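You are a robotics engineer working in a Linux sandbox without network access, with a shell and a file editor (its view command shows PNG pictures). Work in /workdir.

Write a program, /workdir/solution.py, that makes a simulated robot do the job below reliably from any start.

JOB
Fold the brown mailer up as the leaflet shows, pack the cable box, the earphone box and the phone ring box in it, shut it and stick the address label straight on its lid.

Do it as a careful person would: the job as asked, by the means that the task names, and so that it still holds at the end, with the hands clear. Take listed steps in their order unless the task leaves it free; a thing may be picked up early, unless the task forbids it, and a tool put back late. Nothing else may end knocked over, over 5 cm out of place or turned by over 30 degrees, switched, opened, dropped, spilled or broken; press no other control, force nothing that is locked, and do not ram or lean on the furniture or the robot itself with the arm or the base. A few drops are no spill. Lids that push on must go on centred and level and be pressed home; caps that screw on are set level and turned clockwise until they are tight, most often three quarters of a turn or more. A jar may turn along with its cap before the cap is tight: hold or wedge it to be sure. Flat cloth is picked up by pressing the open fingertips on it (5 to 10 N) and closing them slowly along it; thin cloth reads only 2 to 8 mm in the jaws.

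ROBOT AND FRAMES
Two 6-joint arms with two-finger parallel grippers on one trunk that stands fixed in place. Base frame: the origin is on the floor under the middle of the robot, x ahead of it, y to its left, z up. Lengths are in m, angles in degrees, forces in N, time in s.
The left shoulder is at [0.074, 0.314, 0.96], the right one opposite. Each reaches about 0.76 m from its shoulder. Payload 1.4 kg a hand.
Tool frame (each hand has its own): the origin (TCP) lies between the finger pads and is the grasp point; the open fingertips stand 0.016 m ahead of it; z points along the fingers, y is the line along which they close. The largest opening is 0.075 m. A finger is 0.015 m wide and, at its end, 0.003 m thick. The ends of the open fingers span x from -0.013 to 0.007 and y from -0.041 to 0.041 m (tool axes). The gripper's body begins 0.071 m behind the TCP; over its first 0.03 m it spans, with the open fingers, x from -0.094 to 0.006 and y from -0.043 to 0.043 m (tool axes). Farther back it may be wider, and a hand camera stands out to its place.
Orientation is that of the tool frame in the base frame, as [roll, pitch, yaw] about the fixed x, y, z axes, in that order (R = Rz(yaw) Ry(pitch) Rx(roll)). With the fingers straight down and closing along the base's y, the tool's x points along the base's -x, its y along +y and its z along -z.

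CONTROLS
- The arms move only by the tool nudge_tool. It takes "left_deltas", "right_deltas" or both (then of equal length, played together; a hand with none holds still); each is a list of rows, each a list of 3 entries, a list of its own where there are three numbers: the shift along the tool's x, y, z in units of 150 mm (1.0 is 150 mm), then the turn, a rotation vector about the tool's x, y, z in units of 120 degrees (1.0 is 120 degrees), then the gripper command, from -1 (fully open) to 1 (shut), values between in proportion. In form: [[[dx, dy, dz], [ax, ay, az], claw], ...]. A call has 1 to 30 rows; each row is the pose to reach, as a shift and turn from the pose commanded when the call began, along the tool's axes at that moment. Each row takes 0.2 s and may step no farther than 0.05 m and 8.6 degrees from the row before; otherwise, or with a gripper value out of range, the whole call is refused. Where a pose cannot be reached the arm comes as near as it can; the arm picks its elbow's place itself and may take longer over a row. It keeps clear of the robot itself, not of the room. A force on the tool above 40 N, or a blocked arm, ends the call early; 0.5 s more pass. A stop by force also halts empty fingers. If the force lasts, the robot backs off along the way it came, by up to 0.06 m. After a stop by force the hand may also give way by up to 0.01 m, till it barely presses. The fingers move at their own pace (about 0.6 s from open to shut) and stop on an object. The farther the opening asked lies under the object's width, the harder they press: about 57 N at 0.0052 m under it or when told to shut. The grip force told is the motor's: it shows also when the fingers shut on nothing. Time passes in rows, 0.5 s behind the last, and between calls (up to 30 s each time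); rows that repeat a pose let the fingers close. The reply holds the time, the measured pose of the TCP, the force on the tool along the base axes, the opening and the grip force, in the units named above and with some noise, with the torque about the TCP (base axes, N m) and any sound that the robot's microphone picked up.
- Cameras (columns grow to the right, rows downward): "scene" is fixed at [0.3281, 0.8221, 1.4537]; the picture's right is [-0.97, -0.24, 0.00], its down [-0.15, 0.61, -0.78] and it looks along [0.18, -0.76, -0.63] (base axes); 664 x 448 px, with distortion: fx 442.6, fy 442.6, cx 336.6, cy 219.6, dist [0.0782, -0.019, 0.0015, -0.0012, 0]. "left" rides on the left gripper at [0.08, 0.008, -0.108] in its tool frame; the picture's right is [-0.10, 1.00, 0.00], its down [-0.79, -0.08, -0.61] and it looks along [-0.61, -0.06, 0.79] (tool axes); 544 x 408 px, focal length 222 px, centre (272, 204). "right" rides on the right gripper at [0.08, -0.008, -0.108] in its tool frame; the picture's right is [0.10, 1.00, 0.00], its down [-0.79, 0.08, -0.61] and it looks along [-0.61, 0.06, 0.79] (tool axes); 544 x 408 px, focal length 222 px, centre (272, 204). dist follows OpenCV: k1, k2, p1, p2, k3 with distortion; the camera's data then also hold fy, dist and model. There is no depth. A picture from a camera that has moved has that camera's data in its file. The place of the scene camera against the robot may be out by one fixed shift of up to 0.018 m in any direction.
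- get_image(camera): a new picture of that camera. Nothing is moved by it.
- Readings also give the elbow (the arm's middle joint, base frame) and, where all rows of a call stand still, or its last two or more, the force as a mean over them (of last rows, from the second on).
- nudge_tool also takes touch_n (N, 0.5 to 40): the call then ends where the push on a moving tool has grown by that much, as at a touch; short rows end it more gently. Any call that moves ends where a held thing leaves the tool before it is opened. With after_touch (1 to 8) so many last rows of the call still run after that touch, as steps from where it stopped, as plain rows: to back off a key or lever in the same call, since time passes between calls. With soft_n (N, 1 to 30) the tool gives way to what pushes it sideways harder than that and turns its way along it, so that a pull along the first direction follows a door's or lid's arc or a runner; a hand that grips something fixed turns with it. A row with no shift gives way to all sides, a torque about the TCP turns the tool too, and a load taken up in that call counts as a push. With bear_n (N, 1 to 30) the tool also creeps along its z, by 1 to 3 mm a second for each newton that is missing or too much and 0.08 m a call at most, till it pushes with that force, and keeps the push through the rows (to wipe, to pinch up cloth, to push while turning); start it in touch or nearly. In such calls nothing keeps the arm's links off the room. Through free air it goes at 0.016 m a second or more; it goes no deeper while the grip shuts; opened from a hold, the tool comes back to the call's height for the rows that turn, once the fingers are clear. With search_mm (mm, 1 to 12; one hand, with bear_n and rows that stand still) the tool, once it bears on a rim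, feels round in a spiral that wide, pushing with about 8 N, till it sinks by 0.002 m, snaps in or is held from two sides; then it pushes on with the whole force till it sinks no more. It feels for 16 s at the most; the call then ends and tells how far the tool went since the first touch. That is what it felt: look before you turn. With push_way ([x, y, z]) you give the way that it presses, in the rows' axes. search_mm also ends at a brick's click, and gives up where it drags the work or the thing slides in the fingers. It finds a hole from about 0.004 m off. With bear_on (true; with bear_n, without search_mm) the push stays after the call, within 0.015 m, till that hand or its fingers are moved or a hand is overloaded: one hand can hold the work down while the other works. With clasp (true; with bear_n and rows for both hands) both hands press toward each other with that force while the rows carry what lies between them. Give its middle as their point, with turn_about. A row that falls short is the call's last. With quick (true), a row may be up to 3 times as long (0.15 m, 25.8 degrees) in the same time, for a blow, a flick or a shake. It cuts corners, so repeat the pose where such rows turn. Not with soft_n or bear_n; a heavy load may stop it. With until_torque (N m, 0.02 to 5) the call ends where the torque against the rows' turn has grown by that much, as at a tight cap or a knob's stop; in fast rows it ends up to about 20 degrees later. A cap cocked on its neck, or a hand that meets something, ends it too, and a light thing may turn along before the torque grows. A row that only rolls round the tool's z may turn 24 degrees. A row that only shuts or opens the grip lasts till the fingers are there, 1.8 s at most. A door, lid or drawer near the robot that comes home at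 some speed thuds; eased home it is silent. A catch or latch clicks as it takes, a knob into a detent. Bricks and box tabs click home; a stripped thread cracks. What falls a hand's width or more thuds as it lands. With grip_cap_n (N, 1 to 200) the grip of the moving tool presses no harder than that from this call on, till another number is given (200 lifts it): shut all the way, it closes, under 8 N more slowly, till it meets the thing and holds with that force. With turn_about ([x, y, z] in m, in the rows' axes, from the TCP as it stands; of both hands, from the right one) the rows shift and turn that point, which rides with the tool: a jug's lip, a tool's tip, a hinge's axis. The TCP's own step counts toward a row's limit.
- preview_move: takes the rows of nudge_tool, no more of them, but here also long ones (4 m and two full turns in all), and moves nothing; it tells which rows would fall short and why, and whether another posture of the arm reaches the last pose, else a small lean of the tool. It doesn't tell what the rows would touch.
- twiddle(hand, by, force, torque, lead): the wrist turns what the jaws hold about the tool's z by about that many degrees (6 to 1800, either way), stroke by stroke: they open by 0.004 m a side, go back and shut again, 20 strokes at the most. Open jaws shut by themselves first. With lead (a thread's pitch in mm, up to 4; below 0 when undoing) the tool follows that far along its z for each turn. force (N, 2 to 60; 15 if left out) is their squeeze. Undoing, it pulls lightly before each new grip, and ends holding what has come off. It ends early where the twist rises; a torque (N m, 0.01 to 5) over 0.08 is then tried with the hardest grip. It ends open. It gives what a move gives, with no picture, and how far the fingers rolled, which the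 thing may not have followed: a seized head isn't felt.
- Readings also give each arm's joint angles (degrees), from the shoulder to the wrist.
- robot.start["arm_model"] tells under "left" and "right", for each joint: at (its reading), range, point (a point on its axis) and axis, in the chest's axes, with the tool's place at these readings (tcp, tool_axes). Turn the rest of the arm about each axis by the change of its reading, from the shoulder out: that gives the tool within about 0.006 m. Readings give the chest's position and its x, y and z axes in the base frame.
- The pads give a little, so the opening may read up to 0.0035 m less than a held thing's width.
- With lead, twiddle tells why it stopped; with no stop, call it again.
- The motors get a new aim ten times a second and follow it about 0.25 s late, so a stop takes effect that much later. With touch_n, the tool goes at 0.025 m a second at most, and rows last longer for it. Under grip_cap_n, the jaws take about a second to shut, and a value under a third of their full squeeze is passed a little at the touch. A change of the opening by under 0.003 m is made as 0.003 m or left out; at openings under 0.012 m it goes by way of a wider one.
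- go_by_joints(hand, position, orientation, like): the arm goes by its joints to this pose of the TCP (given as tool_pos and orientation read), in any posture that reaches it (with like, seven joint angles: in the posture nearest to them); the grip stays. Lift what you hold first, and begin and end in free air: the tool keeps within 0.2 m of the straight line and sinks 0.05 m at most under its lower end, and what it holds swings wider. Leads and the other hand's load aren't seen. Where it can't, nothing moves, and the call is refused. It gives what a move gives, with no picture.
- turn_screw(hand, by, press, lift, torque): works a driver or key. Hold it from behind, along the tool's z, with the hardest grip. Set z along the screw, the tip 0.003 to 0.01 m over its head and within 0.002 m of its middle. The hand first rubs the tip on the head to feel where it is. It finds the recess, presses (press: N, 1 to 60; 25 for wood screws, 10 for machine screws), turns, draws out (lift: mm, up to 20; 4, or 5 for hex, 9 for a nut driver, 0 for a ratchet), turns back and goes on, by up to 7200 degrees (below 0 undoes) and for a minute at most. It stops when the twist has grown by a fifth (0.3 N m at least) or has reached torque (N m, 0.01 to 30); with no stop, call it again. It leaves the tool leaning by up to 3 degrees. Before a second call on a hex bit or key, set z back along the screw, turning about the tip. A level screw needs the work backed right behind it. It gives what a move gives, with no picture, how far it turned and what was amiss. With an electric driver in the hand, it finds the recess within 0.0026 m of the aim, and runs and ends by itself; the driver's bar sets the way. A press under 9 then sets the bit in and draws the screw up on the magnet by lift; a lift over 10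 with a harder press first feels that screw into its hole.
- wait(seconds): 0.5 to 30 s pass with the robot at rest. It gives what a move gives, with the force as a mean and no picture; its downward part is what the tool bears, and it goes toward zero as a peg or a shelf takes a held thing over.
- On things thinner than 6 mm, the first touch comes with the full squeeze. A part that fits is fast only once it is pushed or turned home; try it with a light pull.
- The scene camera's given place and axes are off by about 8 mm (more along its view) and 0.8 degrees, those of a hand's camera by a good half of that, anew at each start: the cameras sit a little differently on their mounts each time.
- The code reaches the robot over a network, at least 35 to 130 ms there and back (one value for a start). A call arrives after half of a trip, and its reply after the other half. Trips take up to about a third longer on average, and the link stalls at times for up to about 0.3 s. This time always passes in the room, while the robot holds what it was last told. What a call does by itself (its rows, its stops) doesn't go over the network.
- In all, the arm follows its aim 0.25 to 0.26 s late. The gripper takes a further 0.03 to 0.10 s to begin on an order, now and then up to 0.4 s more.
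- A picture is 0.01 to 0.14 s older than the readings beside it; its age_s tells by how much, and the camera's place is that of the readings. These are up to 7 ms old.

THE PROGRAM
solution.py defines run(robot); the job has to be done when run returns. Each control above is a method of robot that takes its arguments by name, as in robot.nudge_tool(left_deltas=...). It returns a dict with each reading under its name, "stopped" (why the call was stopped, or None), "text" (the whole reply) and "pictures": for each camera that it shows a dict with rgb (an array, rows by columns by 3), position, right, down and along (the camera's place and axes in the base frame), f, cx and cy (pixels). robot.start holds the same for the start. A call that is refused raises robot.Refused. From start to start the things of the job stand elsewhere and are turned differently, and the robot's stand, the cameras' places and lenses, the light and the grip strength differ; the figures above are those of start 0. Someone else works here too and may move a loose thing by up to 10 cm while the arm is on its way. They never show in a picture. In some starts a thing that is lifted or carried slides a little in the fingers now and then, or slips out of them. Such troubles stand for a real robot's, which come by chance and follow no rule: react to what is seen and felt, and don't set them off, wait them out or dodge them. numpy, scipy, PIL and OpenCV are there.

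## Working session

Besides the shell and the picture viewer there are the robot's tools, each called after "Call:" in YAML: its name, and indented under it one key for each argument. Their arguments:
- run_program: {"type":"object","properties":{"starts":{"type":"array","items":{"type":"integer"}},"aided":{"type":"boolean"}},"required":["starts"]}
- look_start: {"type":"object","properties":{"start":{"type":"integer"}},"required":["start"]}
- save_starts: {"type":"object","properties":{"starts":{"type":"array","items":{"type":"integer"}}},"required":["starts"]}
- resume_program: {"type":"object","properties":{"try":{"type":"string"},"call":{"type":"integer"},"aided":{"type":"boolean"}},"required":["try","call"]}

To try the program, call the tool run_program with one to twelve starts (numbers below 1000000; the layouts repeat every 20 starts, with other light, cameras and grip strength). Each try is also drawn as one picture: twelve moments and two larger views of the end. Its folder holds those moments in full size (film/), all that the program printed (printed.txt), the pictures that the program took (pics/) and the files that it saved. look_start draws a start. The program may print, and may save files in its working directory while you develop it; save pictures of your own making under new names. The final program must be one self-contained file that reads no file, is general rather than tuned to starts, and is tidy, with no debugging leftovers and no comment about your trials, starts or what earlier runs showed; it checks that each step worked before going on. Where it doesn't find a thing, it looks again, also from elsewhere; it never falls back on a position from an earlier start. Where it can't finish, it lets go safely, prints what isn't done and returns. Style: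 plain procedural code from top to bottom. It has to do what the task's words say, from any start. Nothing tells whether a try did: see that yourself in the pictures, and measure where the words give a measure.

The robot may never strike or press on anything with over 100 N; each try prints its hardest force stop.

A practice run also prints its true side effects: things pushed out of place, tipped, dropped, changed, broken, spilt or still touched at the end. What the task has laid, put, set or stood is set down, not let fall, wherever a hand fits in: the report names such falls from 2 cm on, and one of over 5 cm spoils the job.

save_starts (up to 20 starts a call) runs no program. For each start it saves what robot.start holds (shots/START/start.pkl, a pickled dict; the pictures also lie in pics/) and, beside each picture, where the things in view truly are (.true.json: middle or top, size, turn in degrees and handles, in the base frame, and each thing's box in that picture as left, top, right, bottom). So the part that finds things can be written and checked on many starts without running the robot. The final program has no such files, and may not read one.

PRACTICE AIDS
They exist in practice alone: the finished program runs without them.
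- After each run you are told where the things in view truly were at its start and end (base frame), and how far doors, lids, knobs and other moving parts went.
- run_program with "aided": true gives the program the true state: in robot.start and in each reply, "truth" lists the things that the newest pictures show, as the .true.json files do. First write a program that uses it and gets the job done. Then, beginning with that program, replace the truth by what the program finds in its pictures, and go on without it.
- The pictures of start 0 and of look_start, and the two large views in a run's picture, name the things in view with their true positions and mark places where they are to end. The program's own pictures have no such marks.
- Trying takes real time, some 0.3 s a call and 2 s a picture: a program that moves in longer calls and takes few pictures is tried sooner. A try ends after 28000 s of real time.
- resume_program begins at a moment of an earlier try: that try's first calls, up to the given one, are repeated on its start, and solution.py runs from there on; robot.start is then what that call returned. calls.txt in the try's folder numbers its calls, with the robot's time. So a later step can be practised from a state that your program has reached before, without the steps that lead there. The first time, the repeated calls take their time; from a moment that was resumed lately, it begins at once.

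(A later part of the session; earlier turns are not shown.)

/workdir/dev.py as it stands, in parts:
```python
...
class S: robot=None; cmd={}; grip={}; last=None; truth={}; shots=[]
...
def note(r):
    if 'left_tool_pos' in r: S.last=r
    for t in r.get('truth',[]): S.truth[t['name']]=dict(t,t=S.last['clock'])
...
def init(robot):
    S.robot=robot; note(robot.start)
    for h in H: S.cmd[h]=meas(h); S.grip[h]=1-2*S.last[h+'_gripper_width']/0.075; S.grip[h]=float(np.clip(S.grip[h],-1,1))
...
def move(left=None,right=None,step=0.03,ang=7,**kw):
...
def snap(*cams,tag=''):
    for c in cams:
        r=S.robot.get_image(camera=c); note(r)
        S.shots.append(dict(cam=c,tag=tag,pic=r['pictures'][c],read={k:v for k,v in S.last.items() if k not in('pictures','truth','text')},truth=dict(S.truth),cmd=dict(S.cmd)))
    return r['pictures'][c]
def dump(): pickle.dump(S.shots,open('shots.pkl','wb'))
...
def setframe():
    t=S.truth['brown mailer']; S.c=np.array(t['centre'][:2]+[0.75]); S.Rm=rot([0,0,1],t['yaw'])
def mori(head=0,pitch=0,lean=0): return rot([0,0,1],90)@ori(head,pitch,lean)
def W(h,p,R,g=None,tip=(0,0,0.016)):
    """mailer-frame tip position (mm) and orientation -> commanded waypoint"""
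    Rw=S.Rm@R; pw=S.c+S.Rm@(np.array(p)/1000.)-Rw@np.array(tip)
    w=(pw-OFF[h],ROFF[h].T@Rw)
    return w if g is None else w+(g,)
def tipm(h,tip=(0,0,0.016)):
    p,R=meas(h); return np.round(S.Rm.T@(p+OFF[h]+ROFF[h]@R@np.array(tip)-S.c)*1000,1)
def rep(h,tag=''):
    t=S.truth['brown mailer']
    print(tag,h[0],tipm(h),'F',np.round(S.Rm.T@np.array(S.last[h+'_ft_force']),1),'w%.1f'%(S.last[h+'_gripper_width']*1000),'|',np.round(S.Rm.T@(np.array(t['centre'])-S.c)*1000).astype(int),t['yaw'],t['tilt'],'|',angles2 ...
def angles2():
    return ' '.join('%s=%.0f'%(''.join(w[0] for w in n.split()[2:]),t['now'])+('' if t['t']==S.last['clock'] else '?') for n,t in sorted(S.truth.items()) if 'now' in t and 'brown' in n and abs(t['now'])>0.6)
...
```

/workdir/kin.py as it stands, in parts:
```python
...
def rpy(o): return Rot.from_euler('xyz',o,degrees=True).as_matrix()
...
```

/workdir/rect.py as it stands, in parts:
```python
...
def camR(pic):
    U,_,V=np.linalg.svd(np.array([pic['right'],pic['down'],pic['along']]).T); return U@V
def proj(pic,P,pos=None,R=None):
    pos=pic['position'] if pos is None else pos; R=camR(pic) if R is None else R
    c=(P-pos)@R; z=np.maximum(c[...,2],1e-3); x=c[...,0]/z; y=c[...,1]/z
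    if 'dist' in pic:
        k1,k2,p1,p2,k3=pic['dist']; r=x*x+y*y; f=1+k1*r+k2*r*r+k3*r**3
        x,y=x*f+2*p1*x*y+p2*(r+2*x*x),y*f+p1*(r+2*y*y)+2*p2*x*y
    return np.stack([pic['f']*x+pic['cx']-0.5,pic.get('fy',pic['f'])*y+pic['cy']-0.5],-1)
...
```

Call:
run_program:
  starts: [7]
  aided: true

```text
start 7: the program ran to its end; ended at 48 s after 28 calls; force stops 0; side effects: ob box is still touched; picture: runs/008_start7/film.png
truly, at the start (base frame, m): brown mailer middle [0.306, 0.012, 0.751], turned -93.0 degrees; cable box middle [0.475, 0.304, 0.762], turned -140.0 degrees; brown mailer inside top [0.31, 0.011, 0.753], turned -93.0 degrees; earphone box middle [0.428, 0.366, 0.762], turned -148.0 degrees; phone ring box middle [0.381, 0.428, 0.762], turned -137.0 degrees; address label middle [0.411, -0.315, 0.825], turned -90.0 degrees; brown mailer right front ear middle [0.223, -0.092, 0.751], turned to -0.0 degrees (shut 90.0, open 0.0); brown mailer front wall middle [0.226, 0.015, 0.751], turned to 0.0 degrees (shut 90.0, open 0.0); brown mailer right outer wall middle [0.301, -0.106, 0.751], turned to -0.0 degrees (shut 90.0, open 0.0); brown mailer right wall top middle [0.3, -0.138, 0.751], turned to -0.0 degrees (shut 90.0, open 0.0); brown mailer right back ear middle [0.381, -0.099, 0.751], turned to 0.0 degrees (shut 90.0, open 0.0); brown mailer back wall middle [0.387, 0.008, 0.751], turned to -0.0 degrees (shut 90.0, open 0.0); brown mailer right inner wall middle [0.298, -0.17, 0.751], turned to -0.0 degrees (shut 90.0, open 0.0); brown mailer left front ear middle [0.232, 0.122, 0.751], turned to -0.0 degrees (shut 90.0, open 0.0); brown mailer left outer wall middle [0.312, 0.129, 0.751], turned to -0.0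 degrees (shut 90.0, open 0.0); brown mailer left back ear middle [0.39, 0.115, 0.751], turned to 0.0 degrees (shut 90.0, open 0.0)
truly, at the end (base frame, m): brown mailer middle [0.3, 0.011, 0.751], turned -92.0 degrees; cable box middle [0.475, 0.304, 0.762], turned -140.0 degrees; brown mailer inside top [0.304, 0.01, 0.753], turned -92.0 degrees; earphone box middle [0.428, 0.366, 0.762], turned -148.0 degrees; address label middle [0.411, -0.315, 0.825], turned -90.0 degrees; brown mailer left outer wall middle [0.304, 0.128, 0.752], turned to 0.0 degrees (shut 90.0, open 0.0); brown mailer left back ear middle [0.383, 0.115, 0.752], turned to 0.0 degrees (shut 90.0, open 0.0); brown mailer front wall middle [0.22, 0.013, 0.752], turned to 0.0 degrees (shut 90.0, open 0.0); brown mailer right front ear middle [0.217, -0.094, 0.752], turned to 0.0 degrees (shut 90.0, open 0.0); brown mailer left wall top middle [0.305, 0.16, 0.752], turned to -0.0 degrees (shut 90.0, open 0.0); brown mailer back wall middle [0.381, 0.008, 0.751], turned to 0.0 degrees (shut 90.0, open 0.0); brown mailer left inner wall middle [0.307, 0.192, 0.752], turned to -0.0 degrees (shut 90.0, open 0.0); brown mailer right outer wall middle [0.296, -0.107, 0.752], turned to -0.0 degrees (shut 90.0, open 0.0); brown mailer left front ear middle [0.225, 0.121, 0.752], turned to 0.0 degrees (shut 90.0, open 0.0); brown mailer right wall top middle [0.295, -0.139, 0.752], turned to -0.0 degrees (shut 90.0, open 0.0); brown mailer left lid wing middle [0.463, 0.103, 0.752], turned to 0.0 degrees (shut 90.0, open 0.0)
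truly, parts that move: brown mailer right front ear turns from 90 (shut) to 0 (open) degrees: -0 at the start, -0 to -0 on the way, 0 at the end; brown mailer front wall turns from 90 (shut) to 0 (open) degrees: 0 at the start, 0 to 0 on the way, 0 at the end; brown mailer right outer wall turns from 90 (shut) to 0 (open) degrees: -0 at the start, -0 to -0 on the way, -0 at the end; brown mailer right wall top turns from 90 (shut) to 0 (open) degrees: -0 at the start, -0 to -0 on the way, -0 at the end; brown mailer right back ear turns from 90 (shut) to 0 (open) degrees: 0 at the start, 0 to 0 on the way, 0 at the end; brown mailer back wall turns from 90 (shut) to 0 (open) degrees: -0 at the start, -0 to -0 on the way, 0 at the end; brown mailer right inner wall turns from 90 (shut) to 0 (open) degrees: -0 at the start, -0 to -0 on the way, -0 at the end; brown mailer left front ear turns from 90 (shut) to 0 (open) degrees: -0 at the start, -0 to -0 on the way, 0 at the end
.  0.  1.] 
   extra: {'right hand out of reach, approached as far as the arm can': "row 1 (row 1: the arm would meet the robot's body; short by 0.013 m and 0.0 degrees)"}
STOPPED None
[-90  20   0] [  49.7 -123.    62.7] [-1. -0.  0.] 
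[-80  28   0] [ 50.6 -81.6  27.5] [1. 1. 0.] 
   extra: {'right hand out of reach, approached as far as the arm can': 'row 1 (row 1: the arm would meet the other arm; short by 0.014 m and 0.0 degrees)'}
STOPPED None
[-65  35   0] [ 50.9 -79.5  27.6] [ 1. -0.  0.] 
   extra: {'right hand out of reach, approached as far as the arm can': "row 3 (row 3: the arm would meet the robot's body; short by 0.008 m and 0.0 degrees)"}
STOPPED None
[-110   20    0] [  50.1 -100.8   19.8] [-1.  0. -1.] 
   extra: {'right hand out of reach, approached as far as the arm can': 'row 3 (row 3: the arm would meet the other arm; short by 0.014 m and 0.0 degrees)'}
STOPPED None
[-52  40   0] [ 50.  -80.1  27.8] [ 0.  1. -0.] 
   extra: {'right hand out of reach, approached as far as the arm can': "row 3 (row 3: the arm would meet the robot's body; short by 0.008 m and 0.0 degrees)"}
STOPPED None
[-110   20    0] [  51.3 -100.6   22.3] [-0.  1. -1.] 
   extra: {'right hand out of reach, approached as far as the arm can': 'row 3 (row 3: the arm would meet the other arm; short by 0.013 m and 0.0 degrees)'}
STOPPED None
[-30  38   0] [ 47.7 -79.4  29.5] [-0. -1. -0.] 
   extra: {'right hand out of reach, approached as far as the arm can': 'row 1 (row 1: the arm would meet the other arm; short by 0.014 m and 0.0 degrees)'}
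STOPPED None
[-110   30    0] [ 47.6 -79.4  29.5] [ 1.  1. -1.] 
   extra: {'right hand out of reach, approached as far as the arm can': 'row 1 (row 1: the arm would meet the other arm; short by 0.015 m and 0.0 degrees)'}
STOPPED None
[-15  22   0] [ 47.5 -79.3  29.5] [-0. -1. -0.] 
   extra: {'right hand out of reach, approached as far as the arm can': 'row 1 (row 1: the arm would meet the other arm; short by 0.016 m and 0.0 degrees)'}
STOPPED None
[-110   30    0] [ 47.5 -79.3  29.6] [ 0. -0.  0.] 
   extra: {'right hand out of reach, approached as far as the arm can': 'row 1 (row 1: the arm would meet the other arm; short by 0.015 m and 0.0 degrees)'}
STOPPED None
[-8  3  0] [ 47.5 -79.3  29.6] [ 0.  0. -1.] 
   extra: {'right hand out of reach, approached as far as the arm can': 'row 1 (row 1: the arm would meet the other arm; short by 0.015 m and 0.0 degrees)'}
STOPPED None
[-110   30    0] [ 47.5 -79.3  29.6] [ 0. -0.  0.]
```

```bash
cd /workdir; cat > solution.py <<'E'
import sys; sys.path.insert(0,'/workdir')
from dev import *
def run(robot):
    init(robot); setframe()
    RL=mori(0,0,-35); RR=mori(0,0,10); A=(0,-0.0375,0.016)
    move(right=[W('right',(210,25,80),RR,-1,A)])
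    move(left=[W('left',(-70,10,80),RL,1)])
    move(left=[W('left',(-70,10,15),RL)],right=[W('right',(210,25,15),RR,-1,A)])
    move(left=[W('left',(-70,10,-16),RL)],right=[W('right',(210,25,-1),RR,-1,A)],step=0.005); rep('left')
    def R(*ws): 
        move(right=[W('right',(x,25,z),mori(0,0,lean),-1,A) for x,z,lean in ws],step=0.02); print(np.round(ws[-1]),tipm('right',A),np.round(S.Rm.T@np.array(S.last['right_ft_force'])),angles2())
    R((182,-1,10))
    arc=lambda a:(88+(94-a*0.05)*np.cos(np.radians(a)),(110-a*0.3)*np.sin(np.radians(a)),10-a*0.7)
    R(*[arc(a) for a in(3,6,10,15,20,25,30)])
    R(*[arc(a) for a in(35,40,45,50)])
    snap('right','left')
    R(*[arc(a) for a in(55,60)])
    R((130,125,-20),(200,125,0))
    note(robot.wait(seconds=5));R((200,110,0))
    dump()
E
```

```text
(no output)
```

Call:
run_program:
  starts: [7]
  aided: true

```text
start 7: the program ran to its end; ended at 23 s after 13 calls; force stops 0; side effects: ob box is still touched; picture: runs/009_start7/film.png
truly, at the start (base frame, m): brown mailer middle [0.306, 0.012, 0.751], turned -93.0 degrees; cable box middle [0.475, 0.304, 0.762], turned -140.0 degrees; brown mailer inside top [0.31, 0.011, 0.753], turned -93.0 degrees; earphone box middle [0.428, 0.366, 0.762], turned -148.0 degrees; phone ring box middle [0.381, 0.428, 0.762], turned -137.0 degrees; address label middle [0.411, -0.315, 0.825], turned -90.0 degrees; brown mailer right front ear middle [0.223, -0.092, 0.751], turned to -0.0 degrees (shut 90.0, open 0.0); brown mailer front wall middle [0.226, 0.015, 0.751], turned to 0.0 degrees (shut 90.0, open 0.0); brown mailer right outer wall middle [0.301, -0.106, 0.751], turned to -0.0 degrees (shut 90.0, open 0.0); brown mailer right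 wall top middle [0.3, -0.138, 0.751], turned to -0.0 degrees (shut 90.0, open 0.0); brown mailer right back ear middle [0.381, -0.099, 0.751], turned to 0.0 degrees (shut 90.0, open 0.0); brown mailer back wall middle [0.387, 0.008, 0.751], turned to -0.0 degrees (shut 90.0, open 0.0); brown mailer right inner wall middle [0.298, -0.17, 0.751], turned to -0.0 degrees (shut 90.0, open 0.0); brown mailer left front ear middle [0.232, 0.122, 0.751], turned to -0.0 degrees (shut 90.0, open 0.0); brown mailer left outer wall middle [0.312, 0.129, 0.751], turned to -0.0 degrees (shut 90.0, open 0.0); brown mailer left back ear middle [0.39, 0.115, 0.751], turned to 0.0 degrees (shut 90.0, open 0.0)
truly, at the end (base frame, m): brown mailer middle [0.306, 0.006, 0.751], turned -93.0 degrees; brown mailer inside top [0.31, 0.006, 0.753], turned -93.0 degrees; phone ring box middle [0.381, 0.428, 0.762], turned -137.0 degrees; address label middle [0.411, -0.315, 0.825], turned -90.0 degrees; brown mailer left outer wall middle [0.313, 0.123, 0.752], turned to 0.1 degrees (shut 90.0, open 0.0); brown mailer left wall top middle [0.314, 0.155, 0.752], turned to -0.0 degrees (shut 90.0, open 0.0); brown mailer left back ear middle [0.391, 0.109, 0.752], turned to 0.0 degrees (shut 90.0, open 0.0); brown mailer left inner wall middle [0.316, 0.187, 0.752], turned to -0.0 degrees (shut 90.0, open 0.0); brown mailer left front ear middle [0.233, 0.117, 0.752], turned to 0.0 degrees (shut 90.0, open 0.0); brown mailer back wall middle [0.387, 0.001, 0.752], turned to 0.0 degrees (shut 90.0, open 0.0); brown mailer right inner wall middle [0.297, -0.175, 0.755], turned to -1.6 degrees (shut 90.0, open 0.0); brown mailer right wall top middle [0.298, -0.144, 0.752], turned to 6.6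 degrees (shut 90.0, open 0.0); brown mailer front wall middle [0.226, 0.01, 0.752], turned to 0.0 degrees (shut 90.0, open 0.0); brown mailer right outer wall middle [0.3, -0.112, 0.752], turned to 0.0 degrees (shut 90.0, open 0.0); brown mailer right back ear middle [0.38, -0.106, 0.752], turned to 0.0 degrees (shut 90.0, open 0.0); brown mailer left lid wing middle [0.471, 0.095, 0.752], turned to 0.0 degrees (shut 90.0, open 0.0)
truly, parts that move: brown mailer right front ear turns from 90 (shut) to 0 (open) degrees: -0 at the start, -0 to -0 on the way, 0 at the end; brown mailer front wall turns from 90 (shut) to 0 (open) degrees: 0 at the start, 0 to 0 on the way, 0 at the end; brown mailer right outer wall turns from 90 (shut) to 0 (open) degrees: -0 at the start, -0 to 11.6 on the way, 0 at the end; brown mailer right wall top turns from 90 (shut) to 0 (open) degrees: -0 at the start, -0 to 19 on the way, 6.6 at the end; brown mailer right back ear turns from 90 (shut) to 0 (open) degrees: 0 at the start, 0 to 0 on the way, 0 at the end; brown mailer back wall turns from 90 (shut) to 0 (open) degrees: -0 at the start, -0 to -0 on the way, 0 at the end; brown mailer right inner wall turns from 90 (shut) to 0 (open) degrees: -0 at the start, -1.6 to 14.6 on the way, -1.6 at the end; brown mailer left front ear turns from 90 (shut) to 0 (open) degrees: -0 at the start, -0 to -0 on the way, 0 at the end
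 l [-65.4  13.4   0.1] F [-3.6 -2.   9.1] w0.0 | [6 1 1] -92.0 0 | 
[182  -1  10] [207.1  24.7   2.2] [ 6. -0.  5.] 
[168.  50. -11.] [190.6  22.1  57.7] [ 6. -1.  1.] riw=15 row=12 rwt=19
[147.  73. -25.] [147.4  24.9  73.2] [ 1.  1. -1.] riw=-2 rwt=7
[134.  80. -32.] [134.5  26.   80.1] [ 2. -2.  1.] riw=-2 rwt=7
[200 125   0] [199.6  25.8 124.5] [-2.  1. -0.] riw=-2 rwt=7
[200 110   0] [200.   25.6 112. ] [ 1. -2.  0.] riw=-2 rwt=7
```

```bash
cd /workdir; cat > t2.py <<'E'
from rect import *
ims=[]
for i in range(20):
    s=pickle.load(open(f'shots/{i}/start.pkl','rb'))
    for h in('left','right'):
        pic=s['pictures'][h]; p=np.array(s[h+'_tool_pos']);R=rpy(s[h+'_orientation'])
        if i<4: print(i,h,R.T@(pic['position']-p),(R.T@camR(pic)).T.ravel(),pic['f'],pic['cx'],pic['cy'],s[h+'_gripper_width'])
        if i<10:
            im=pic['rgb'][...,::-1]; im=(255*(im/255.)**0.6).astype(np.uint8)
            im=cv2.resize(im[140:240,180:370],None,fx=2.5,fy=2.5,interpolation=cv2.INTER_CUBIC)
            for y in(-.0375,.0375,-.041,.041):
                for x in(.007,-.008):
                    u=(proj(pic,p+R@[x,y,.016])-[180,140]+.5)*2.5
                    cv2.circle(im,(int(u[0]),int(u[1])),2,(0,0,255),-1)
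            ims.append(im)
cv2.imwrite('v/a.png',np.vstack([np.hstack(ims[i*4:i*4+4]) for i in range(4)]))
E
python3 t2.py
```

```text
0 left [ 0.08    0.0091 -0.1075] [-0.0964  0.9953  0.0005 -0.7859 -0.0758 -0.6136 -0.6107 -0.0595  0.7896] 222.2 272.0 204.0 0.0749
0 right [ 0.0792 -0.0084 -0.1079] [ 0.0974  0.9952  0.0014 -0.7859  0.0777 -0.6135 -0.6107  0.0587  0.7897] 222.2 272.0 204.0 0.0749
1 left [ 0.0794  0.0086 -0.1078] [-0.0966  0.9953 -0.0009 -0.7866 -0.0769 -0.6126 -0.6098 -0.0584  0.7904] 222.2 272.0 204.0 0.075
1 right [ 0.0792 -0.0083 -0.1078] [ 0.0975  0.9952 -0.0002 -0.7859  0.0769 -0.6135 -0.6106  0.06    0.7897] 222.2 272.0 204.0 0.075
2 left [ 0.079   0.0079 -0.1075] [-0.0989  0.9951 -0.0012 -0.7866 -0.0789 -0.6124 -0.6095 -0.0597  0.7905] 222.2 272.0 204.0 0.075
2 right [ 0.0797 -0.0082 -0.108 ] [ 0.0958  0.9954 -0.0009 -0.7871  0.0752 -0.6122 -0.6093  0.0593  0.7907] 222.2 272.0 204.0 0.075
3 left [ 0.081   0.0088 -0.1075] [-0.0983  0.9952 -0.001  -0.7872 -0.0784 -0.6117 -0.6088 -0.0593  0.7911] 222.2 272.0 204.0 0.0751
3 right [ 0.0789 -0.0074 -0.1081] [ 0.0963  0.9954 -0.0004 -0.788   0.076  -0.611  -0.6082  0.0592  0.7916] 222.2 272.0 204.0 0.0751
```

View /workdir/v/a.png

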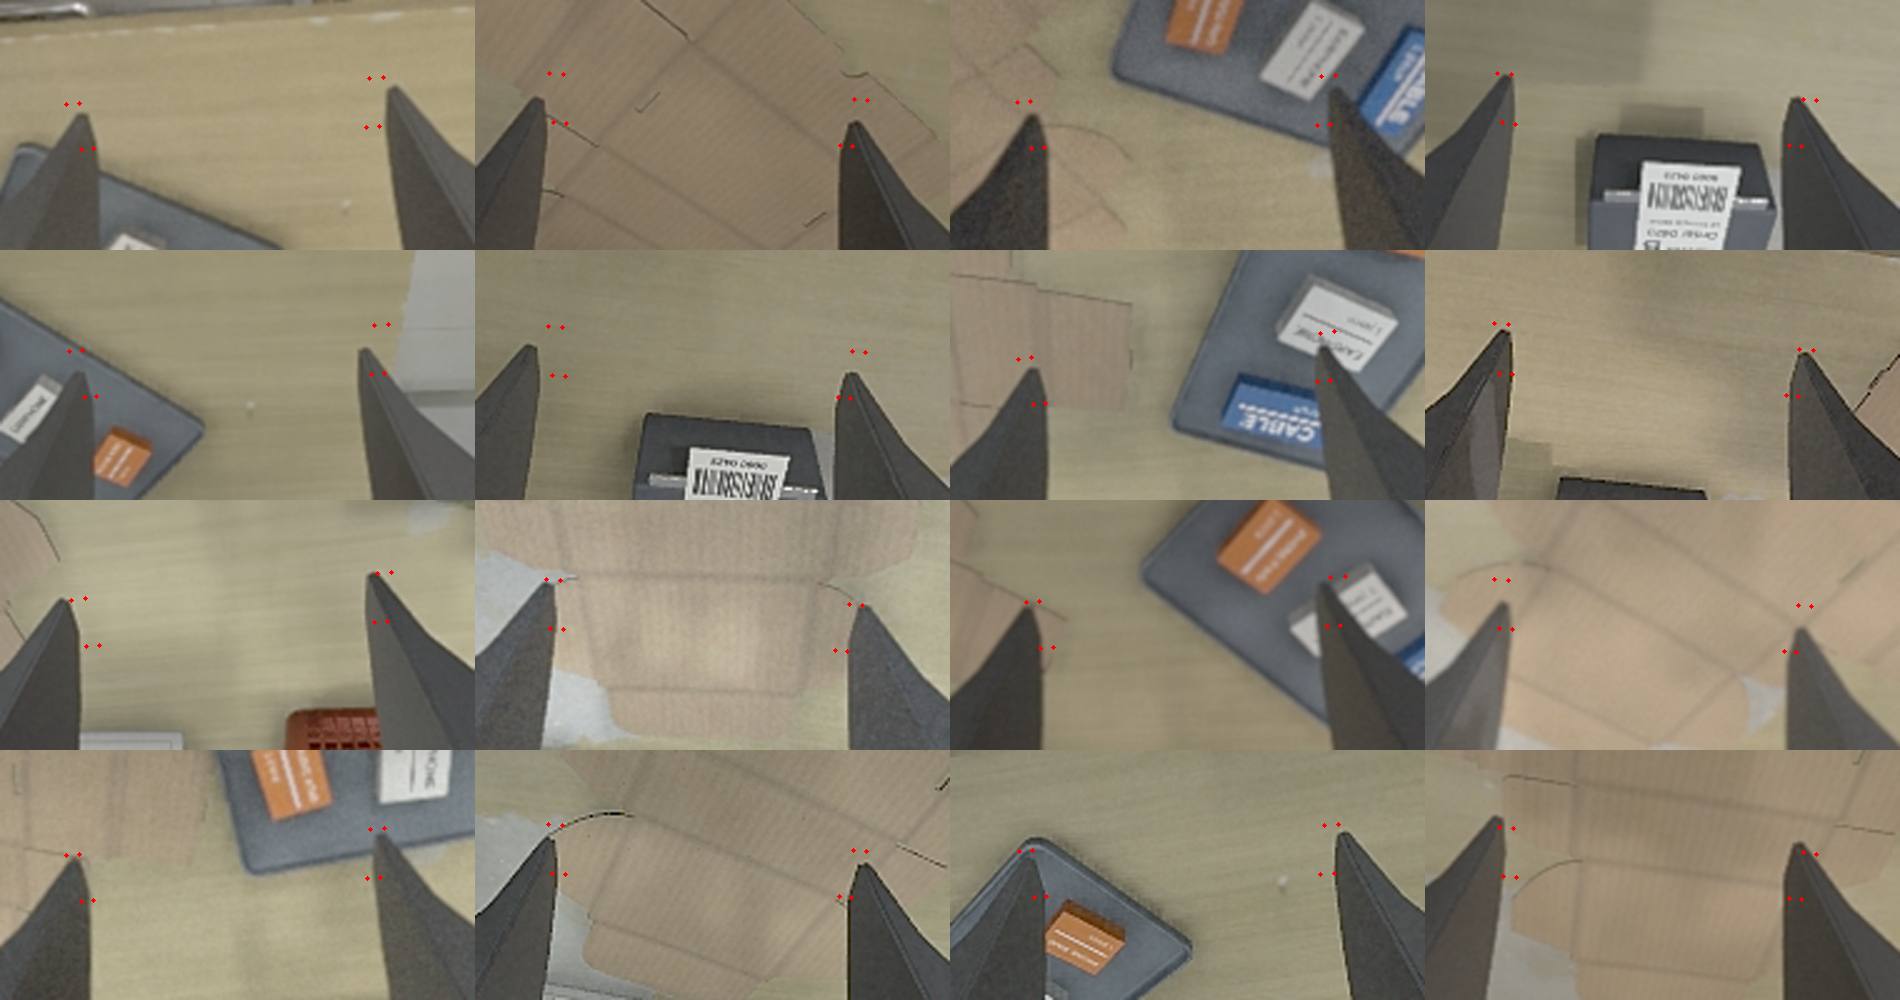

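```bash
cd /workdir; cat > t3.py <<'E'
from rect import *
from scipy.optimize import least_squares
from scipy.ndimage import map_coordinates,gaussian_filter
D=[]
M={'left':[],'right':[]}
for i in range(20):
    s=pickle.load(open(f'shots/{i}/start.pkl','rb'))
    for h in('left','right'):
        pic=s['pictures'][h]; p=np.array(s[h+'_tool_pos']);R=rpy(s[h+'_orientation'])
        M[h].append(np.r_[R.T@(pic['position']-p),(R.T@camR(pic)).ravel()]); D.append((i,h,pic['rgb']))
NOM={}
for h in M:
    m=np.mean(M[h],0); print(h,m,np.std(M[h],0)[:3])
for h,sg in(('right',1),('left',-1)):
    r=np.array([0.0974*sg,0.9952,0]); r/=np.linalg.norm(r); a=np.array([-0.6096,0.0596*sg,0.7904]); a-=r*(a@r); a/=np.linalg.norm(a)
    NOM[h]=(np.array([0.0797,-0.008*sg,-0.1078]),np.array([r,np.cross(a,r),a]).T)
def pr(P,h,x):
    p,R=NOM[h]; c=(P-p-x[:3])@(Rot.from_rotvec(x[3:]).as_matrix()@R); return c[...,:2]/c[...,2:]*222.2+[271.5,203.5]
# model: outer edge in plane x=.0065: y(z); inner edge in plane y=.0375: x(z)
zo=np.linspace(0.012,-0.06,19); zi=np.linspace(0.008,-0.04,13)
i,h,im=D[9]
g=im.astype(float).mean(2)
def back(u,v,axis,val):
    p,R=NOM[h]; r=R@[(u-271.5)/222.2,(v-203.5)/222.2,1]; return p+r*(val-p[axis])/r[axis]
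chroma=im[...,0].astype(float)-im[...,2]
out=[];inn=[]
for v in range(186,300,4):
    row=chroma[v,300:470]<8; idx=np.where(row)[0]
    if len(idx): 
        run=np.split(idx,np.where(np.diff(idx)>3)[0]+1); run=max(run,key=len)
        print(v,run[0]+300,run[-1]+300,back(run[0]+300,v,1,.0375),back(run[-1]+300,v,0,.0065))
pickle.dump((D,NOM),open('t3.pkl','wb'))
E
python3 t3.py
```

```text
left [ 0.0798  0.008  -0.1075 -0.0974 -0.787  -0.6092  0.9952 -0.0771 -0.0595 -0.0001 -0.6121  0.7908] [0.0009 0.0008 0.0004]
right [ 0.0798 -0.0079 -0.1079  0.0974 -0.7869 -0.6093  0.9952  0.0769  0.0597 -0.0001 -0.6123  0.7907] [0.0006 0.0006 0.0002]
186 433 469 [ 0.0518  0.0375 -0.0587] [0.0065 0.1409 0.0253]
190 438 469 [ 0.0519  0.0375 -0.0608] [0.0065 0.1367 0.0197]
194 443 469 [ 0.0521  0.0375 -0.0627] [0.0065 0.1327 0.0143]
198 448 469 [ 0.0522  0.0375 -0.0646] [0.0065 0.129  0.0093]
202 330 351 [-0.0023  0.0375  0.0048] [ 0.0065  0.0454 -0.0057]
206 330 354 [-0.0039  0.0375  0.0027] [ 0.0065  0.0461 -0.0093]
210 330 357 [-0.0056  0.0375  0.0007] [ 0.0065  0.0467 -0.0128]
214 330 361 [-0.0072  0.0375 -0.0013] [ 0.0065  0.0479 -0.0161]
218 330 365 [-0.0088  0.0375 -0.0033] [ 0.0065  0.0491 -0.0192]
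222 330 370 [-0.0104  0.0375 -0.0053] [ 0.0065  0.0508 -0.0221]
226 331 374 [-0.0107  0.0375 -0.0086] [ 0.0065  0.0518 -0.0251]
230 330 379 [-0.0135  0.0375 -0.0091] [ 0.0065  0.0534 -0.0278]
234 330 383 [-0.0151  0.0375 -0.0111] [ 0.0065  0.0544 -0.0305]
238 331 388 [-0.0153  0.0375 -0.0142] [ 0.0065  0.0558 -0.033 ]
242 331 392 [-0.0168  0.0375 -0.0161] [ 0.0065  0.0567 -0.0355]
246 332 396 [-0.0169  0.0375 -0.0191] [ 0.0065  0.0576 -0.0379]
250 331 401 [-0.0198  0.0375 -0.0198] [ 0.0065  0.0589 -0.0402]
254 331 405 [-0.0212  0.0375 -0.0216] [ 0.0065  0.0597 -0.0425]
258 331 409 [-0.0227  0.0375 -0.0234] [ 0.0065  0.0605 -0.0447]
262 331 414 [-0.0241  0.0375 -0.0252] [ 0.0065  0.0617 -0.0467]
266 300 418 [-0.0985  0.0375  0.0268] [ 0.0065  0.0624 -0.0488]
270 300 422 [-0.1004  0.0375  0.0235] [ 0.0065  0.0631 -0.0508]
274 303 427 [-0.0911  0.0375  0.0126] [ 0.0065  0.0642 -0.0526]
278 308 432 [-0.077   0.0375 -0.0009] [ 0.0065  0.0653 -0.0545]
282 312 437 [-0.0678  0.0375 -0.0104] [ 0.0065  0.0664 -0.0562]
286 312 439 [-0.0695  0.0375 -0.0128] [ 0.0065  0.0661 -0.058 ]
290 311 442 [-0.0737  0.0375 -0.0136] [ 0.0065  0.0663 -0.0598]
294 309 446 [-0.0808  0.0375 -0.0128] [ 0.0065  0.0668 -0.0614]
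298 303 450 [-0.1016  0.0375 -0.0045] [ 0.0065  0.0674 -0.063 ]
```

```bash
cd /workdir; cat > t4.py <<'E'
from rect import *
from scipy.optimize import least_squares
from scipy.ndimage import map_coordinates,gaussian_filter,gaussian_filter1d
D,NOM=pickle.load(open('t3.pkl','rb'))
def pr(P,h,x):
    p,R=NOM[h]; c=(P-p-x[:3])@(Rot.from_rotvec(x[3:]).as_matrix()@R); return c[...,:2]/c[...,2:]*222.2+[271.5,203.5]
zo=np.array([.011,.007,.002,-.004,-.011,-.018,-.026,-.034,-.042,-.05]); yo=np.interp(-zo,[-.016,.0057,.025,.05],[.0405,.0454,.0518,.063])
zi=np.array([.014,.0125,.01,.006,.001,-.005,-.011,-.018,-.025]); xi=np.array([.002,-.002,-.006,-.009,-.0125,-.0165,-.0205,-.025,-.03]); yi=np.full(len(zi),.0385)
def curves(m):
    C=[]
    for s in(1,-1):
        C.append((np.c_[np.full(len(zo),.0065),s*m[:len(zo)],zo],s)); C.append((np.c_[xi,s*m[len(zo):],zi],-s))
    return C
def samples(m,h,x):
    U=[];N=[];P=[]
    for c,s in curves(m):
        t=np.linspace(0,len(c)-1,3*len(c)-2); q=np.c_[[np.interp(t,np.arange(len(c)),c[:,k]) for k in range(3)]].T
        u=pr(q,h,x); d=np.gradient(u,axis=0); d/=np.linalg.norm(d,axis=1)[:,None]; n=np.c_[d[:,1],-d[:,0]]*s
        U.append(u);N.append(n)
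    return np.vstack(U),np.vstack(N)
m=np.r_[yo,yi]; X=np.zeros((len(D),6))
G=[gaussian_filter(im[...,0].astype(float)**0.7,0.7) for _,_,im in D]
def measure(g,U,N,r):
    t=np.arange(-r,r+.01,.25); Q=U[:,None]+t[None,:,None]*N[:,None]
    p=map_coordinates(g,[Q[...,1],Q[...,0]],order=1); d=gaussian_filter1d(p,2,axis=1,order=1)
    k=d[:,1:-1].argmax(1)+1; i=np.arange(len(U)); a,b,c=d[i,k-1],d[i,k],d[i,k+1]
    return U+N*(t[k]+.25*np.clip(.5*(a-c)/(a-2*b+c-1e-9),-1,1))[:,None],np.clip(b/0.6,0,1)
for j,(i,h,im) in enumerate(D):
    g=G[j]; best=(-1e9,)
    for dz in(-.004,0,.004):
      x=np.r_[NOM[h][1][:,2]*dz,0,0,0]
      for a in np.arange(-.01,.0101,.0008):
        for b in np.arange(-.008,.0081,.0008):
            xx=x+np.r_[NOM[h][1][:,1]*a+NOM[h][1][:,0]*b,0,0,0]
            if 0: pass
            U,N=samples(m,h,xx) if (a==-.01 and b==-.008) else (U0+(pr(PP,h,xx)-B0),N)
            if a==-.01 and b==-.008:
                PP=np.vstack([np.c_[[np.interp(np.linspace(0,len(c)-1,3*len(c)-2),np.arange(len(c)),c[:,k]) for k in range(3)]].T for c,s in curves(m)]); U0=U;B0=U
            sc=np.clip(map_coordinates(g,(U+1.5*N).T[::-1],order=1)-map_coordinates(g,(U-1.5*N).T[::-1],order=1),-5,5).sum()
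            if sc>best[0]: best=(sc,xx)
    X[j]=best[1]
for it,r in enumerate((4,3,2.5,2,2,2,2,2)):
    OB=[]
    for j,(i,h,im) in enumerate(D):
        U,N=samples(m,h,X[j]); Q,w=measure(G[j],U,N,r)
        f=lambda x:np.r_[((samples(m,h,x)[0]-Q)*N).sum(1)*w/0.3,x[:3]/.003*2,x[3:]/.005*2]
        X[j]=least_squares(f,X[j],loss='soft_l1',x_scale=.001).x; OB.append((Q,N,w))
    X-=X.mean(0)
    f=lambda m:np.concatenate([((samples(m,h,X[j])[0]-OB[j][0])*OB[j][1]).sum(1)*OB[j][2]/.3 for j,(i,h,im) in enumerate(D)])
    m=least_squares(f,m,loss='soft_l1',x_scale=.001).x; print(np.median(abs(f(m)))*.3)
print(np.round(m*1000,2)); print(X.std(0)*1000); print(np.round(X[[0,1,14,15]]*1000,1))
ims=[]
for j in range(0,40,5):
    i,h,im=D[j]; im=cv2.resize(im[150:300,110:440,::-1],None,fx=2.8,fy=2.8,interpolation=cv2.INTER_CUBIC)
    for u in (samples(m,h,X[j])[0]-[110,150]+.5)*2.8: cv2.circle(im,(int(u[0]),int(u[1])),1,(0,0,255),-1)
    ims.append(im)
cv2.imwrite('v/a.png',np.vstack([np.hstack(ims[i*2:i*2+2]) for i in range(2)]))
pickle.dump((m,X),open('t4.pkl','wb'))
E
time python3 t4.py
```

```text
0.8238405254247875
0.7894390487488246
0.7954235508049887
0.7592375117129334
0.7547316611453802
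0.7547470173435079
0.753782448910023
0.7537168165446133
[39.35 40.25 41.18 42.28 43.32 45.69 49.2  52.48 56.04 59.3  37.33 36.69 36.81 36.48 36.33 36.08 36.08 36.27 36.38]
[3.0854 2.4879 4.4349 5.9837 3.4369 2.5318]
[[-2.7 -2.7  4.5  0.4  3.9  3.6]
 [-1.   0.6  8.7 -8.7 -6.  -0.3]
 [-3.5 -1.5  5.1  8.3 -3.5  1.6]
 [-4.   1.2 -2.3 -3.6  1.8 -0.7]]
real	0m16.363s
user	0m18.998s
sys	0m0.152s
```

View /workdir/v/a.png

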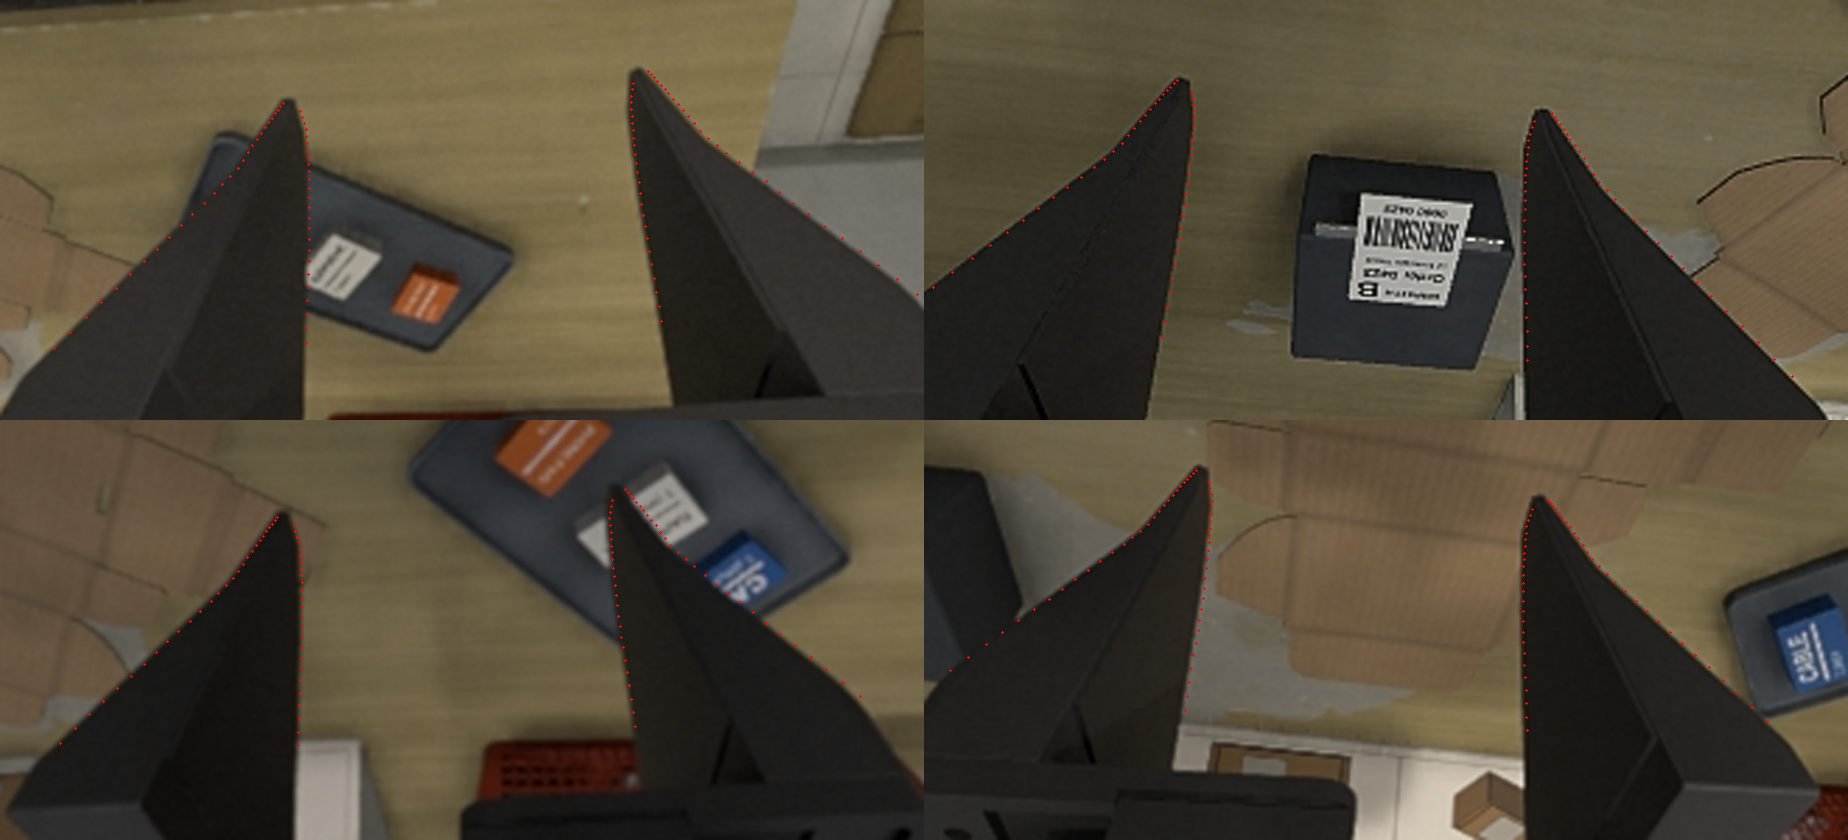

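```bash
cd /workdir; cat > t5.py <<'E'
exec(open('t4.py').read().split('for j,(i,h,im) in enumerate(D):')[0])
m,X=pickle.load(open('t4.pkl','rb'))
from scipy.sparse import lil_matrix
no,ni=len(zo),len(zi)
m=np.r_[m,np.zeros(6)]
def curves(m):
    C=[]; e=m[no+ni:]
    for s in(1,-1):
        C.append((np.c_[.0065+e[0]+e[1]*zo*20,s*m[:no]+e[4],zo+e[2]],s)); C.append((np.c_[xi+e[3]+e[5]*zi*20,s*m[no:no+ni]+e[4],zi+e[2]],-s))
    return C
for it,r in enumerate((3,2.5,2,2)):
    OB=[]
    for j,(i,h,im) in enumerate(D):
        U,N=samples(m,h,X[j]); Q,w=measure(G[j],U,N,r); OB.append((Q,N,w))
    n=len(OB[0][0]); nm=len(m)
    def f(v):
        m=v[:nm];X=v[nm:].reshape(-1,6)
        return np.concatenate([np.r_[((samples(m,h,X[j])[0]-OB[j][0])*OB[j][1]).sum(1)*OB[j][2]/.3,X[j,:3]/.003*2,X[j,3:]/.005*2] for j,(i,h,im) in enumerate(D)])
    Sp=lil_matrix(((n+6)*len(D),nm+6*len(D)));Sp[:,:nm]=1
    for j in range(len(D)): Sp[j*(n+6):(j+1)*(n+6),nm+6*j:nm+6*j+6]=1
    from scipy.optimize._numdiff import approx_derivative
    v=np.r_[m,X.ravel()]
    for k in range(3):
        Jm=approx_derivative(f,v,sparsity=Sp,method='2-point',abs_step=1e-6).toarray(); r0=f(v); w=1/np.sqrt(1+r0**2); w=w.reshape(len(D),-1); w[:,n:]=1; w=w.ravel()
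        v=v-np.linalg.solve((Jm*w[:,None]).T@Jm+np.eye(len(v))*1e4,(Jm*w[:,None]).T@r0)
    m=v[:nm];X=v[nm:].reshape(-1,6); print(np.median(abs(f(v)))*.3,X.mean(0)*1000)
print(np.round(m*1000,2)); print(X.std(0)*1000); print(np.round(X[[0,1,14,15]]*1000,1))
for c,s in curves(m)[:2]: print(np.round(c*1000,2).tolist())
pickle.dump((m,X),open('t5.pkl','wb'))
E
time python3 t5.py
```

```text
0.09614471134843651 [ 0.0002 -0.     -0.0002 -1.6311 -0.0209  0.6313]
0.09861701694554988 [-0.0002 -0.      0.0001 -1.6096 -0.0173  0.6902]
0.09333911353112424 [-0.     -0.      0.     -1.6533 -0.0047  0.7016]
0.09450508260474678 [-0.     -0.      0.     -1.6837  0.0023  0.7534]
[ 33.28  33.83  34.54  35.34  36.46  39.01  41.92  44.88  47.7   49.35  31.19  30.67  30.82  30.86  30.8   31.01  31.23  31.45  31.8   12.17  -2.43 -19.22  11.18  -0.42   6.44]
[2.4973 2.3644 3.7137 4.3057 3.2207 2.5506]
[[-2.3 -3.8  3.9 -4.1  3.5  3.5]
 [-1.   2.3  7.2 -6.1 -3.8  2.6]
 [-3.  -2.9  4.4  3.5 -3.   1.2]
 [-3.1  2.4 -1.6 -3.2 -1.2 -0.6]]
[[18.14, 32.86, -8.22], [18.33, 33.41, -12.22], [18.58, 34.13, -17.22], [18.87, 34.93, -23.22], [19.21, 36.04, -30.22], [19.55, 38.59, -37.22], [19.94, 41.5, -45.22], [20.33, 44.46, -53.22], [20.72, 47.29, -61.22], [21.11, 48.93, -69.22]]
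[[14.99, 30.77, -5.22], [10.79, 30.25, -6.72], [6.47, 30.4, -9.22], [2.96, 30.44, -13.22], [-1.19, 30.38, -18.22], [-5.96, 30.59, -24.22], [-10.73, 30.82, -30.22], [-16.13, 31.04, -37.22], [-22.03, 31.38, -44.22]]
real	0m5.441s
user	0m6.781s
sys	0m0.144s
```

```bash
cd /workdir; cat > t6.py <<'E'
exec(open('t4.py').read().split('for j,(i,h,im) in enumerate(D):')[0])
m,X=pickle.load(open('t5.pkl','rb'))
from scipy.sparse import lil_matrix
no,ni=len(zo),len(zi)
OPEN=[0.0]
def curves(m):
    C=[]; e=m[no+ni:]
    for s in(1,-1):
        C.append((np.c_[.0065+e[0]+e[1]*zo*20,s*(m[:no]-OPEN[0])+e[4],zo*k0+e[2]],s)); C.append((np.c_[xi*k0+e[3]+e[5]*zi*20,s*(m[no:no+ni]-OPEN[0])+e[4],zi*k0+e[2]],-s))
    return C
k0=1
m0=m.copy(); C0=curves(m0)
sh=pickle.load(open('runs/004_start7/shots.pkl','rb'))+pickle.load(open('runs/007_start7/shots.pkl','rb'))
cam=np.array([.0797,0,-.1078])
# scale about the camera: find the shift that takes the open outline to the shut one
for s in sh:
    h=s['cam']
    if h=='scene': continue
    j=14+(h=='right'); g=gaussian_filter(s['pic']['rgb'][...,0].astype(float)**0.7,0.7); res=[]
    for o in np.arange(.026,.036,.00005):
        OPEN[0]=o; U,N=samples(m,h,X[j]); k=np.r_[3:28,56:81]; U=U[k];N=N[k]
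        res.append((np.clip(map_coordinates(g,(U+.7*N).T[::-1],order=1)-map_coordinates(g,(U-.7*N).T[::-1],order=1),-9,9).sum(),o))
    print(h,s['read'][h+'_gripper_width'],max(res),.0375/max(res)[1])
E
python3 t6.py
```

```text
right 0.0 (np.float64(131.6514388017922), np.float64(0.030700000000000133)) 1.2214983713354994
right 0.0 (np.float64(136.55372138086554), np.float64(0.030700000000000133)) 1.2214983713354994
right 0.0 (np.float64(271.4364428262181), np.float64(0.031000000000000142)) 1.2096774193548332
left 0.0 (np.float64(174.61924165862615), np.float64(0.030850000000000138)) 1.2155591572123121
right 0.0 (np.float64(274.46462308339073), np.float64(0.031050000000000143)) 1.2077294685990283
left 0.0 (np.float64(172.9567685808177), np.float64(0.03095000000000014)) 1.2116316639741462
```

```bash
cd /workdir; cat > t7.py <<'E'
exec(open('t6.py').read().split('# scale about')[0])
from scipy.optimize._numdiff import approx_derivative
k0=1.212
e=m[no+ni:]; m[:no+ni]*=k0
m[no+ni:]=[.0797+(.0065+e[0]-.0797)*k0-.0065,e[1]*k0,-.1078+(e[2]+.1078)*k0,.0797+(e[3]-.0797)*k0,e[4],e[5]*k0]
X[:,:3]*=k0
IM=[(j,h,G[j],0.0) for j,(i,h,im) in enumerate(D)]
for s in sh[3:]:
    h=s['cam']
    if h!='scene': IM+=[(14+(h=='right'),h,gaussian_filter(s['pic']['rgb'][...,0].astype(float)**0.7,0.7),.0375)]*3
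def smp(m,h,x,o):
    OPEN[0]=o; return samples(m,h,x)
for it,r in enumerate((4,3,2.5,2,2)):
    OB=[]
    for j,h,g,o in IM:
        U,N=smp(m,h,X[j],o); Q,w=measure(g,U,N,r)
        if o: w[28:53]=0;w[81:]=0;w[:3]=0;w[53:56]=0
        OB.append((Q,N,w))
    n=len(OB[0][0]); nm=len(m)
    def f(v):
        m=v[:nm];X=v[nm:].reshape(-1,6)
        return np.concatenate([((smp(m,h,X[j],o)[0]-Q)*N).sum(1)*w/.3 for (j,h,g,o),(Q,N,w) in zip(IM,OB)]+[(X/[.003,.003,.003,.005,.005,.005]).ravel()])
    Sp=lil_matrix((n*len(IM)+6*len(D),nm+6*len(D)));Sp[:,:nm]=1
    for k,(j,*_) in enumerate(IM): Sp[k*n:(k+1)*n,nm+6*j:nm+6*j+6]=1
    for k in range(6*len(D)): Sp[n*len(IM)+k,nm+k]=1
    v=np.r_[m,X.ravel()]
    for k in range(3):
        Jm=approx_derivative(f,v,sparsity=Sp,method='2-point',abs_step=1e-6).toarray(); r0=f(v); w=1/np.sqrt(1+r0**2); w[n*len(IM):]=1
        v=v-np.linalg.solve((Jm*w[:,None]).T@Jm+np.eye(len(v))*1e4,(Jm*w[:,None]).T@r0)
    m=v[:nm];X=v[nm:].reshape(-1,6); print(np.median(abs(f(v)))*.3,X.mean(0)*1000)
OPEN[0]=0
print(m[-6:]*1000,X.std(0)*1000); print(np.round(X[[0,1,14,15]]*1000,1)); print(X[::2].mean(0)*1000,X[1::2].mean(0)*1000)
for c,s in curves(m)[:2]: print(np.round(c*1000-[0,m[-2]*1000,0],2).tolist())
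E
python3 t7.py
```

```text
0.08203458279034144 [-0.0009  0.0001  0.0002 -2.5371  0.0247 -0.018 ]
0.08550310869006303 [-0.0001 -0.      0.0001 -2.4616  0.1025 -0.2234]
0.0880071127205383 [-0.     -0.     -0.     -2.1573  0.058   0.0254]
0.08814960440663805 [-0.     -0.0001 -0.     -1.8187  0.0235  0.376 ]
0.09139124061847217 [-0.     -0.0001 -0.0001 -1.7666  0.0121  0.4485]
[ 0.0765 -0.7932 -2.1799 -1.8734 -0.463  11.3098] [3.1008 2.6069 4.446  6.3385 4.017  5.3798]
[[ -2.9  -2.3   4.5  -0.4   5.5   6.4]
 [ -0.9   0.6   8.8 -10.7  -7.1   1.4]
 [ -3.9  -1.6   5.2   6.7   1.3   0.8]
 [ -4.6   0.4  -2.5  -8.6   7.9  -4.4]]
[0.4714 0.746  0.1219 2.5542 0.4228 3.9454] [-0.4715 -0.7461 -0.1221 -6.0874 -0.3986 -3.0484]
[[6.4, 39.59, 11.15], [6.47, 40.38, 6.3], [6.54, 41.45, 0.24], [6.64, 42.59, -7.03], [6.75, 44.42, -15.51], [6.86, 47.96, -24.0], [6.99, 51.89, -33.69], [7.12, 55.89, -43.39], [7.24, 59.57, -53.08], [7.37, 60.22, -62.78]]
[[3.72, 37.33, 14.79], [-1.47, 36.63, 12.97], [-6.88, 36.64, 9.94], [-11.42, 36.76, 5.09], [-16.8, 36.76, -0.97], [-23.0, 37.11, -8.24], [-29.21, 37.46, -15.51], [-36.24, 37.87, -24.0], [-43.89, 38.38, -32.48]]
```

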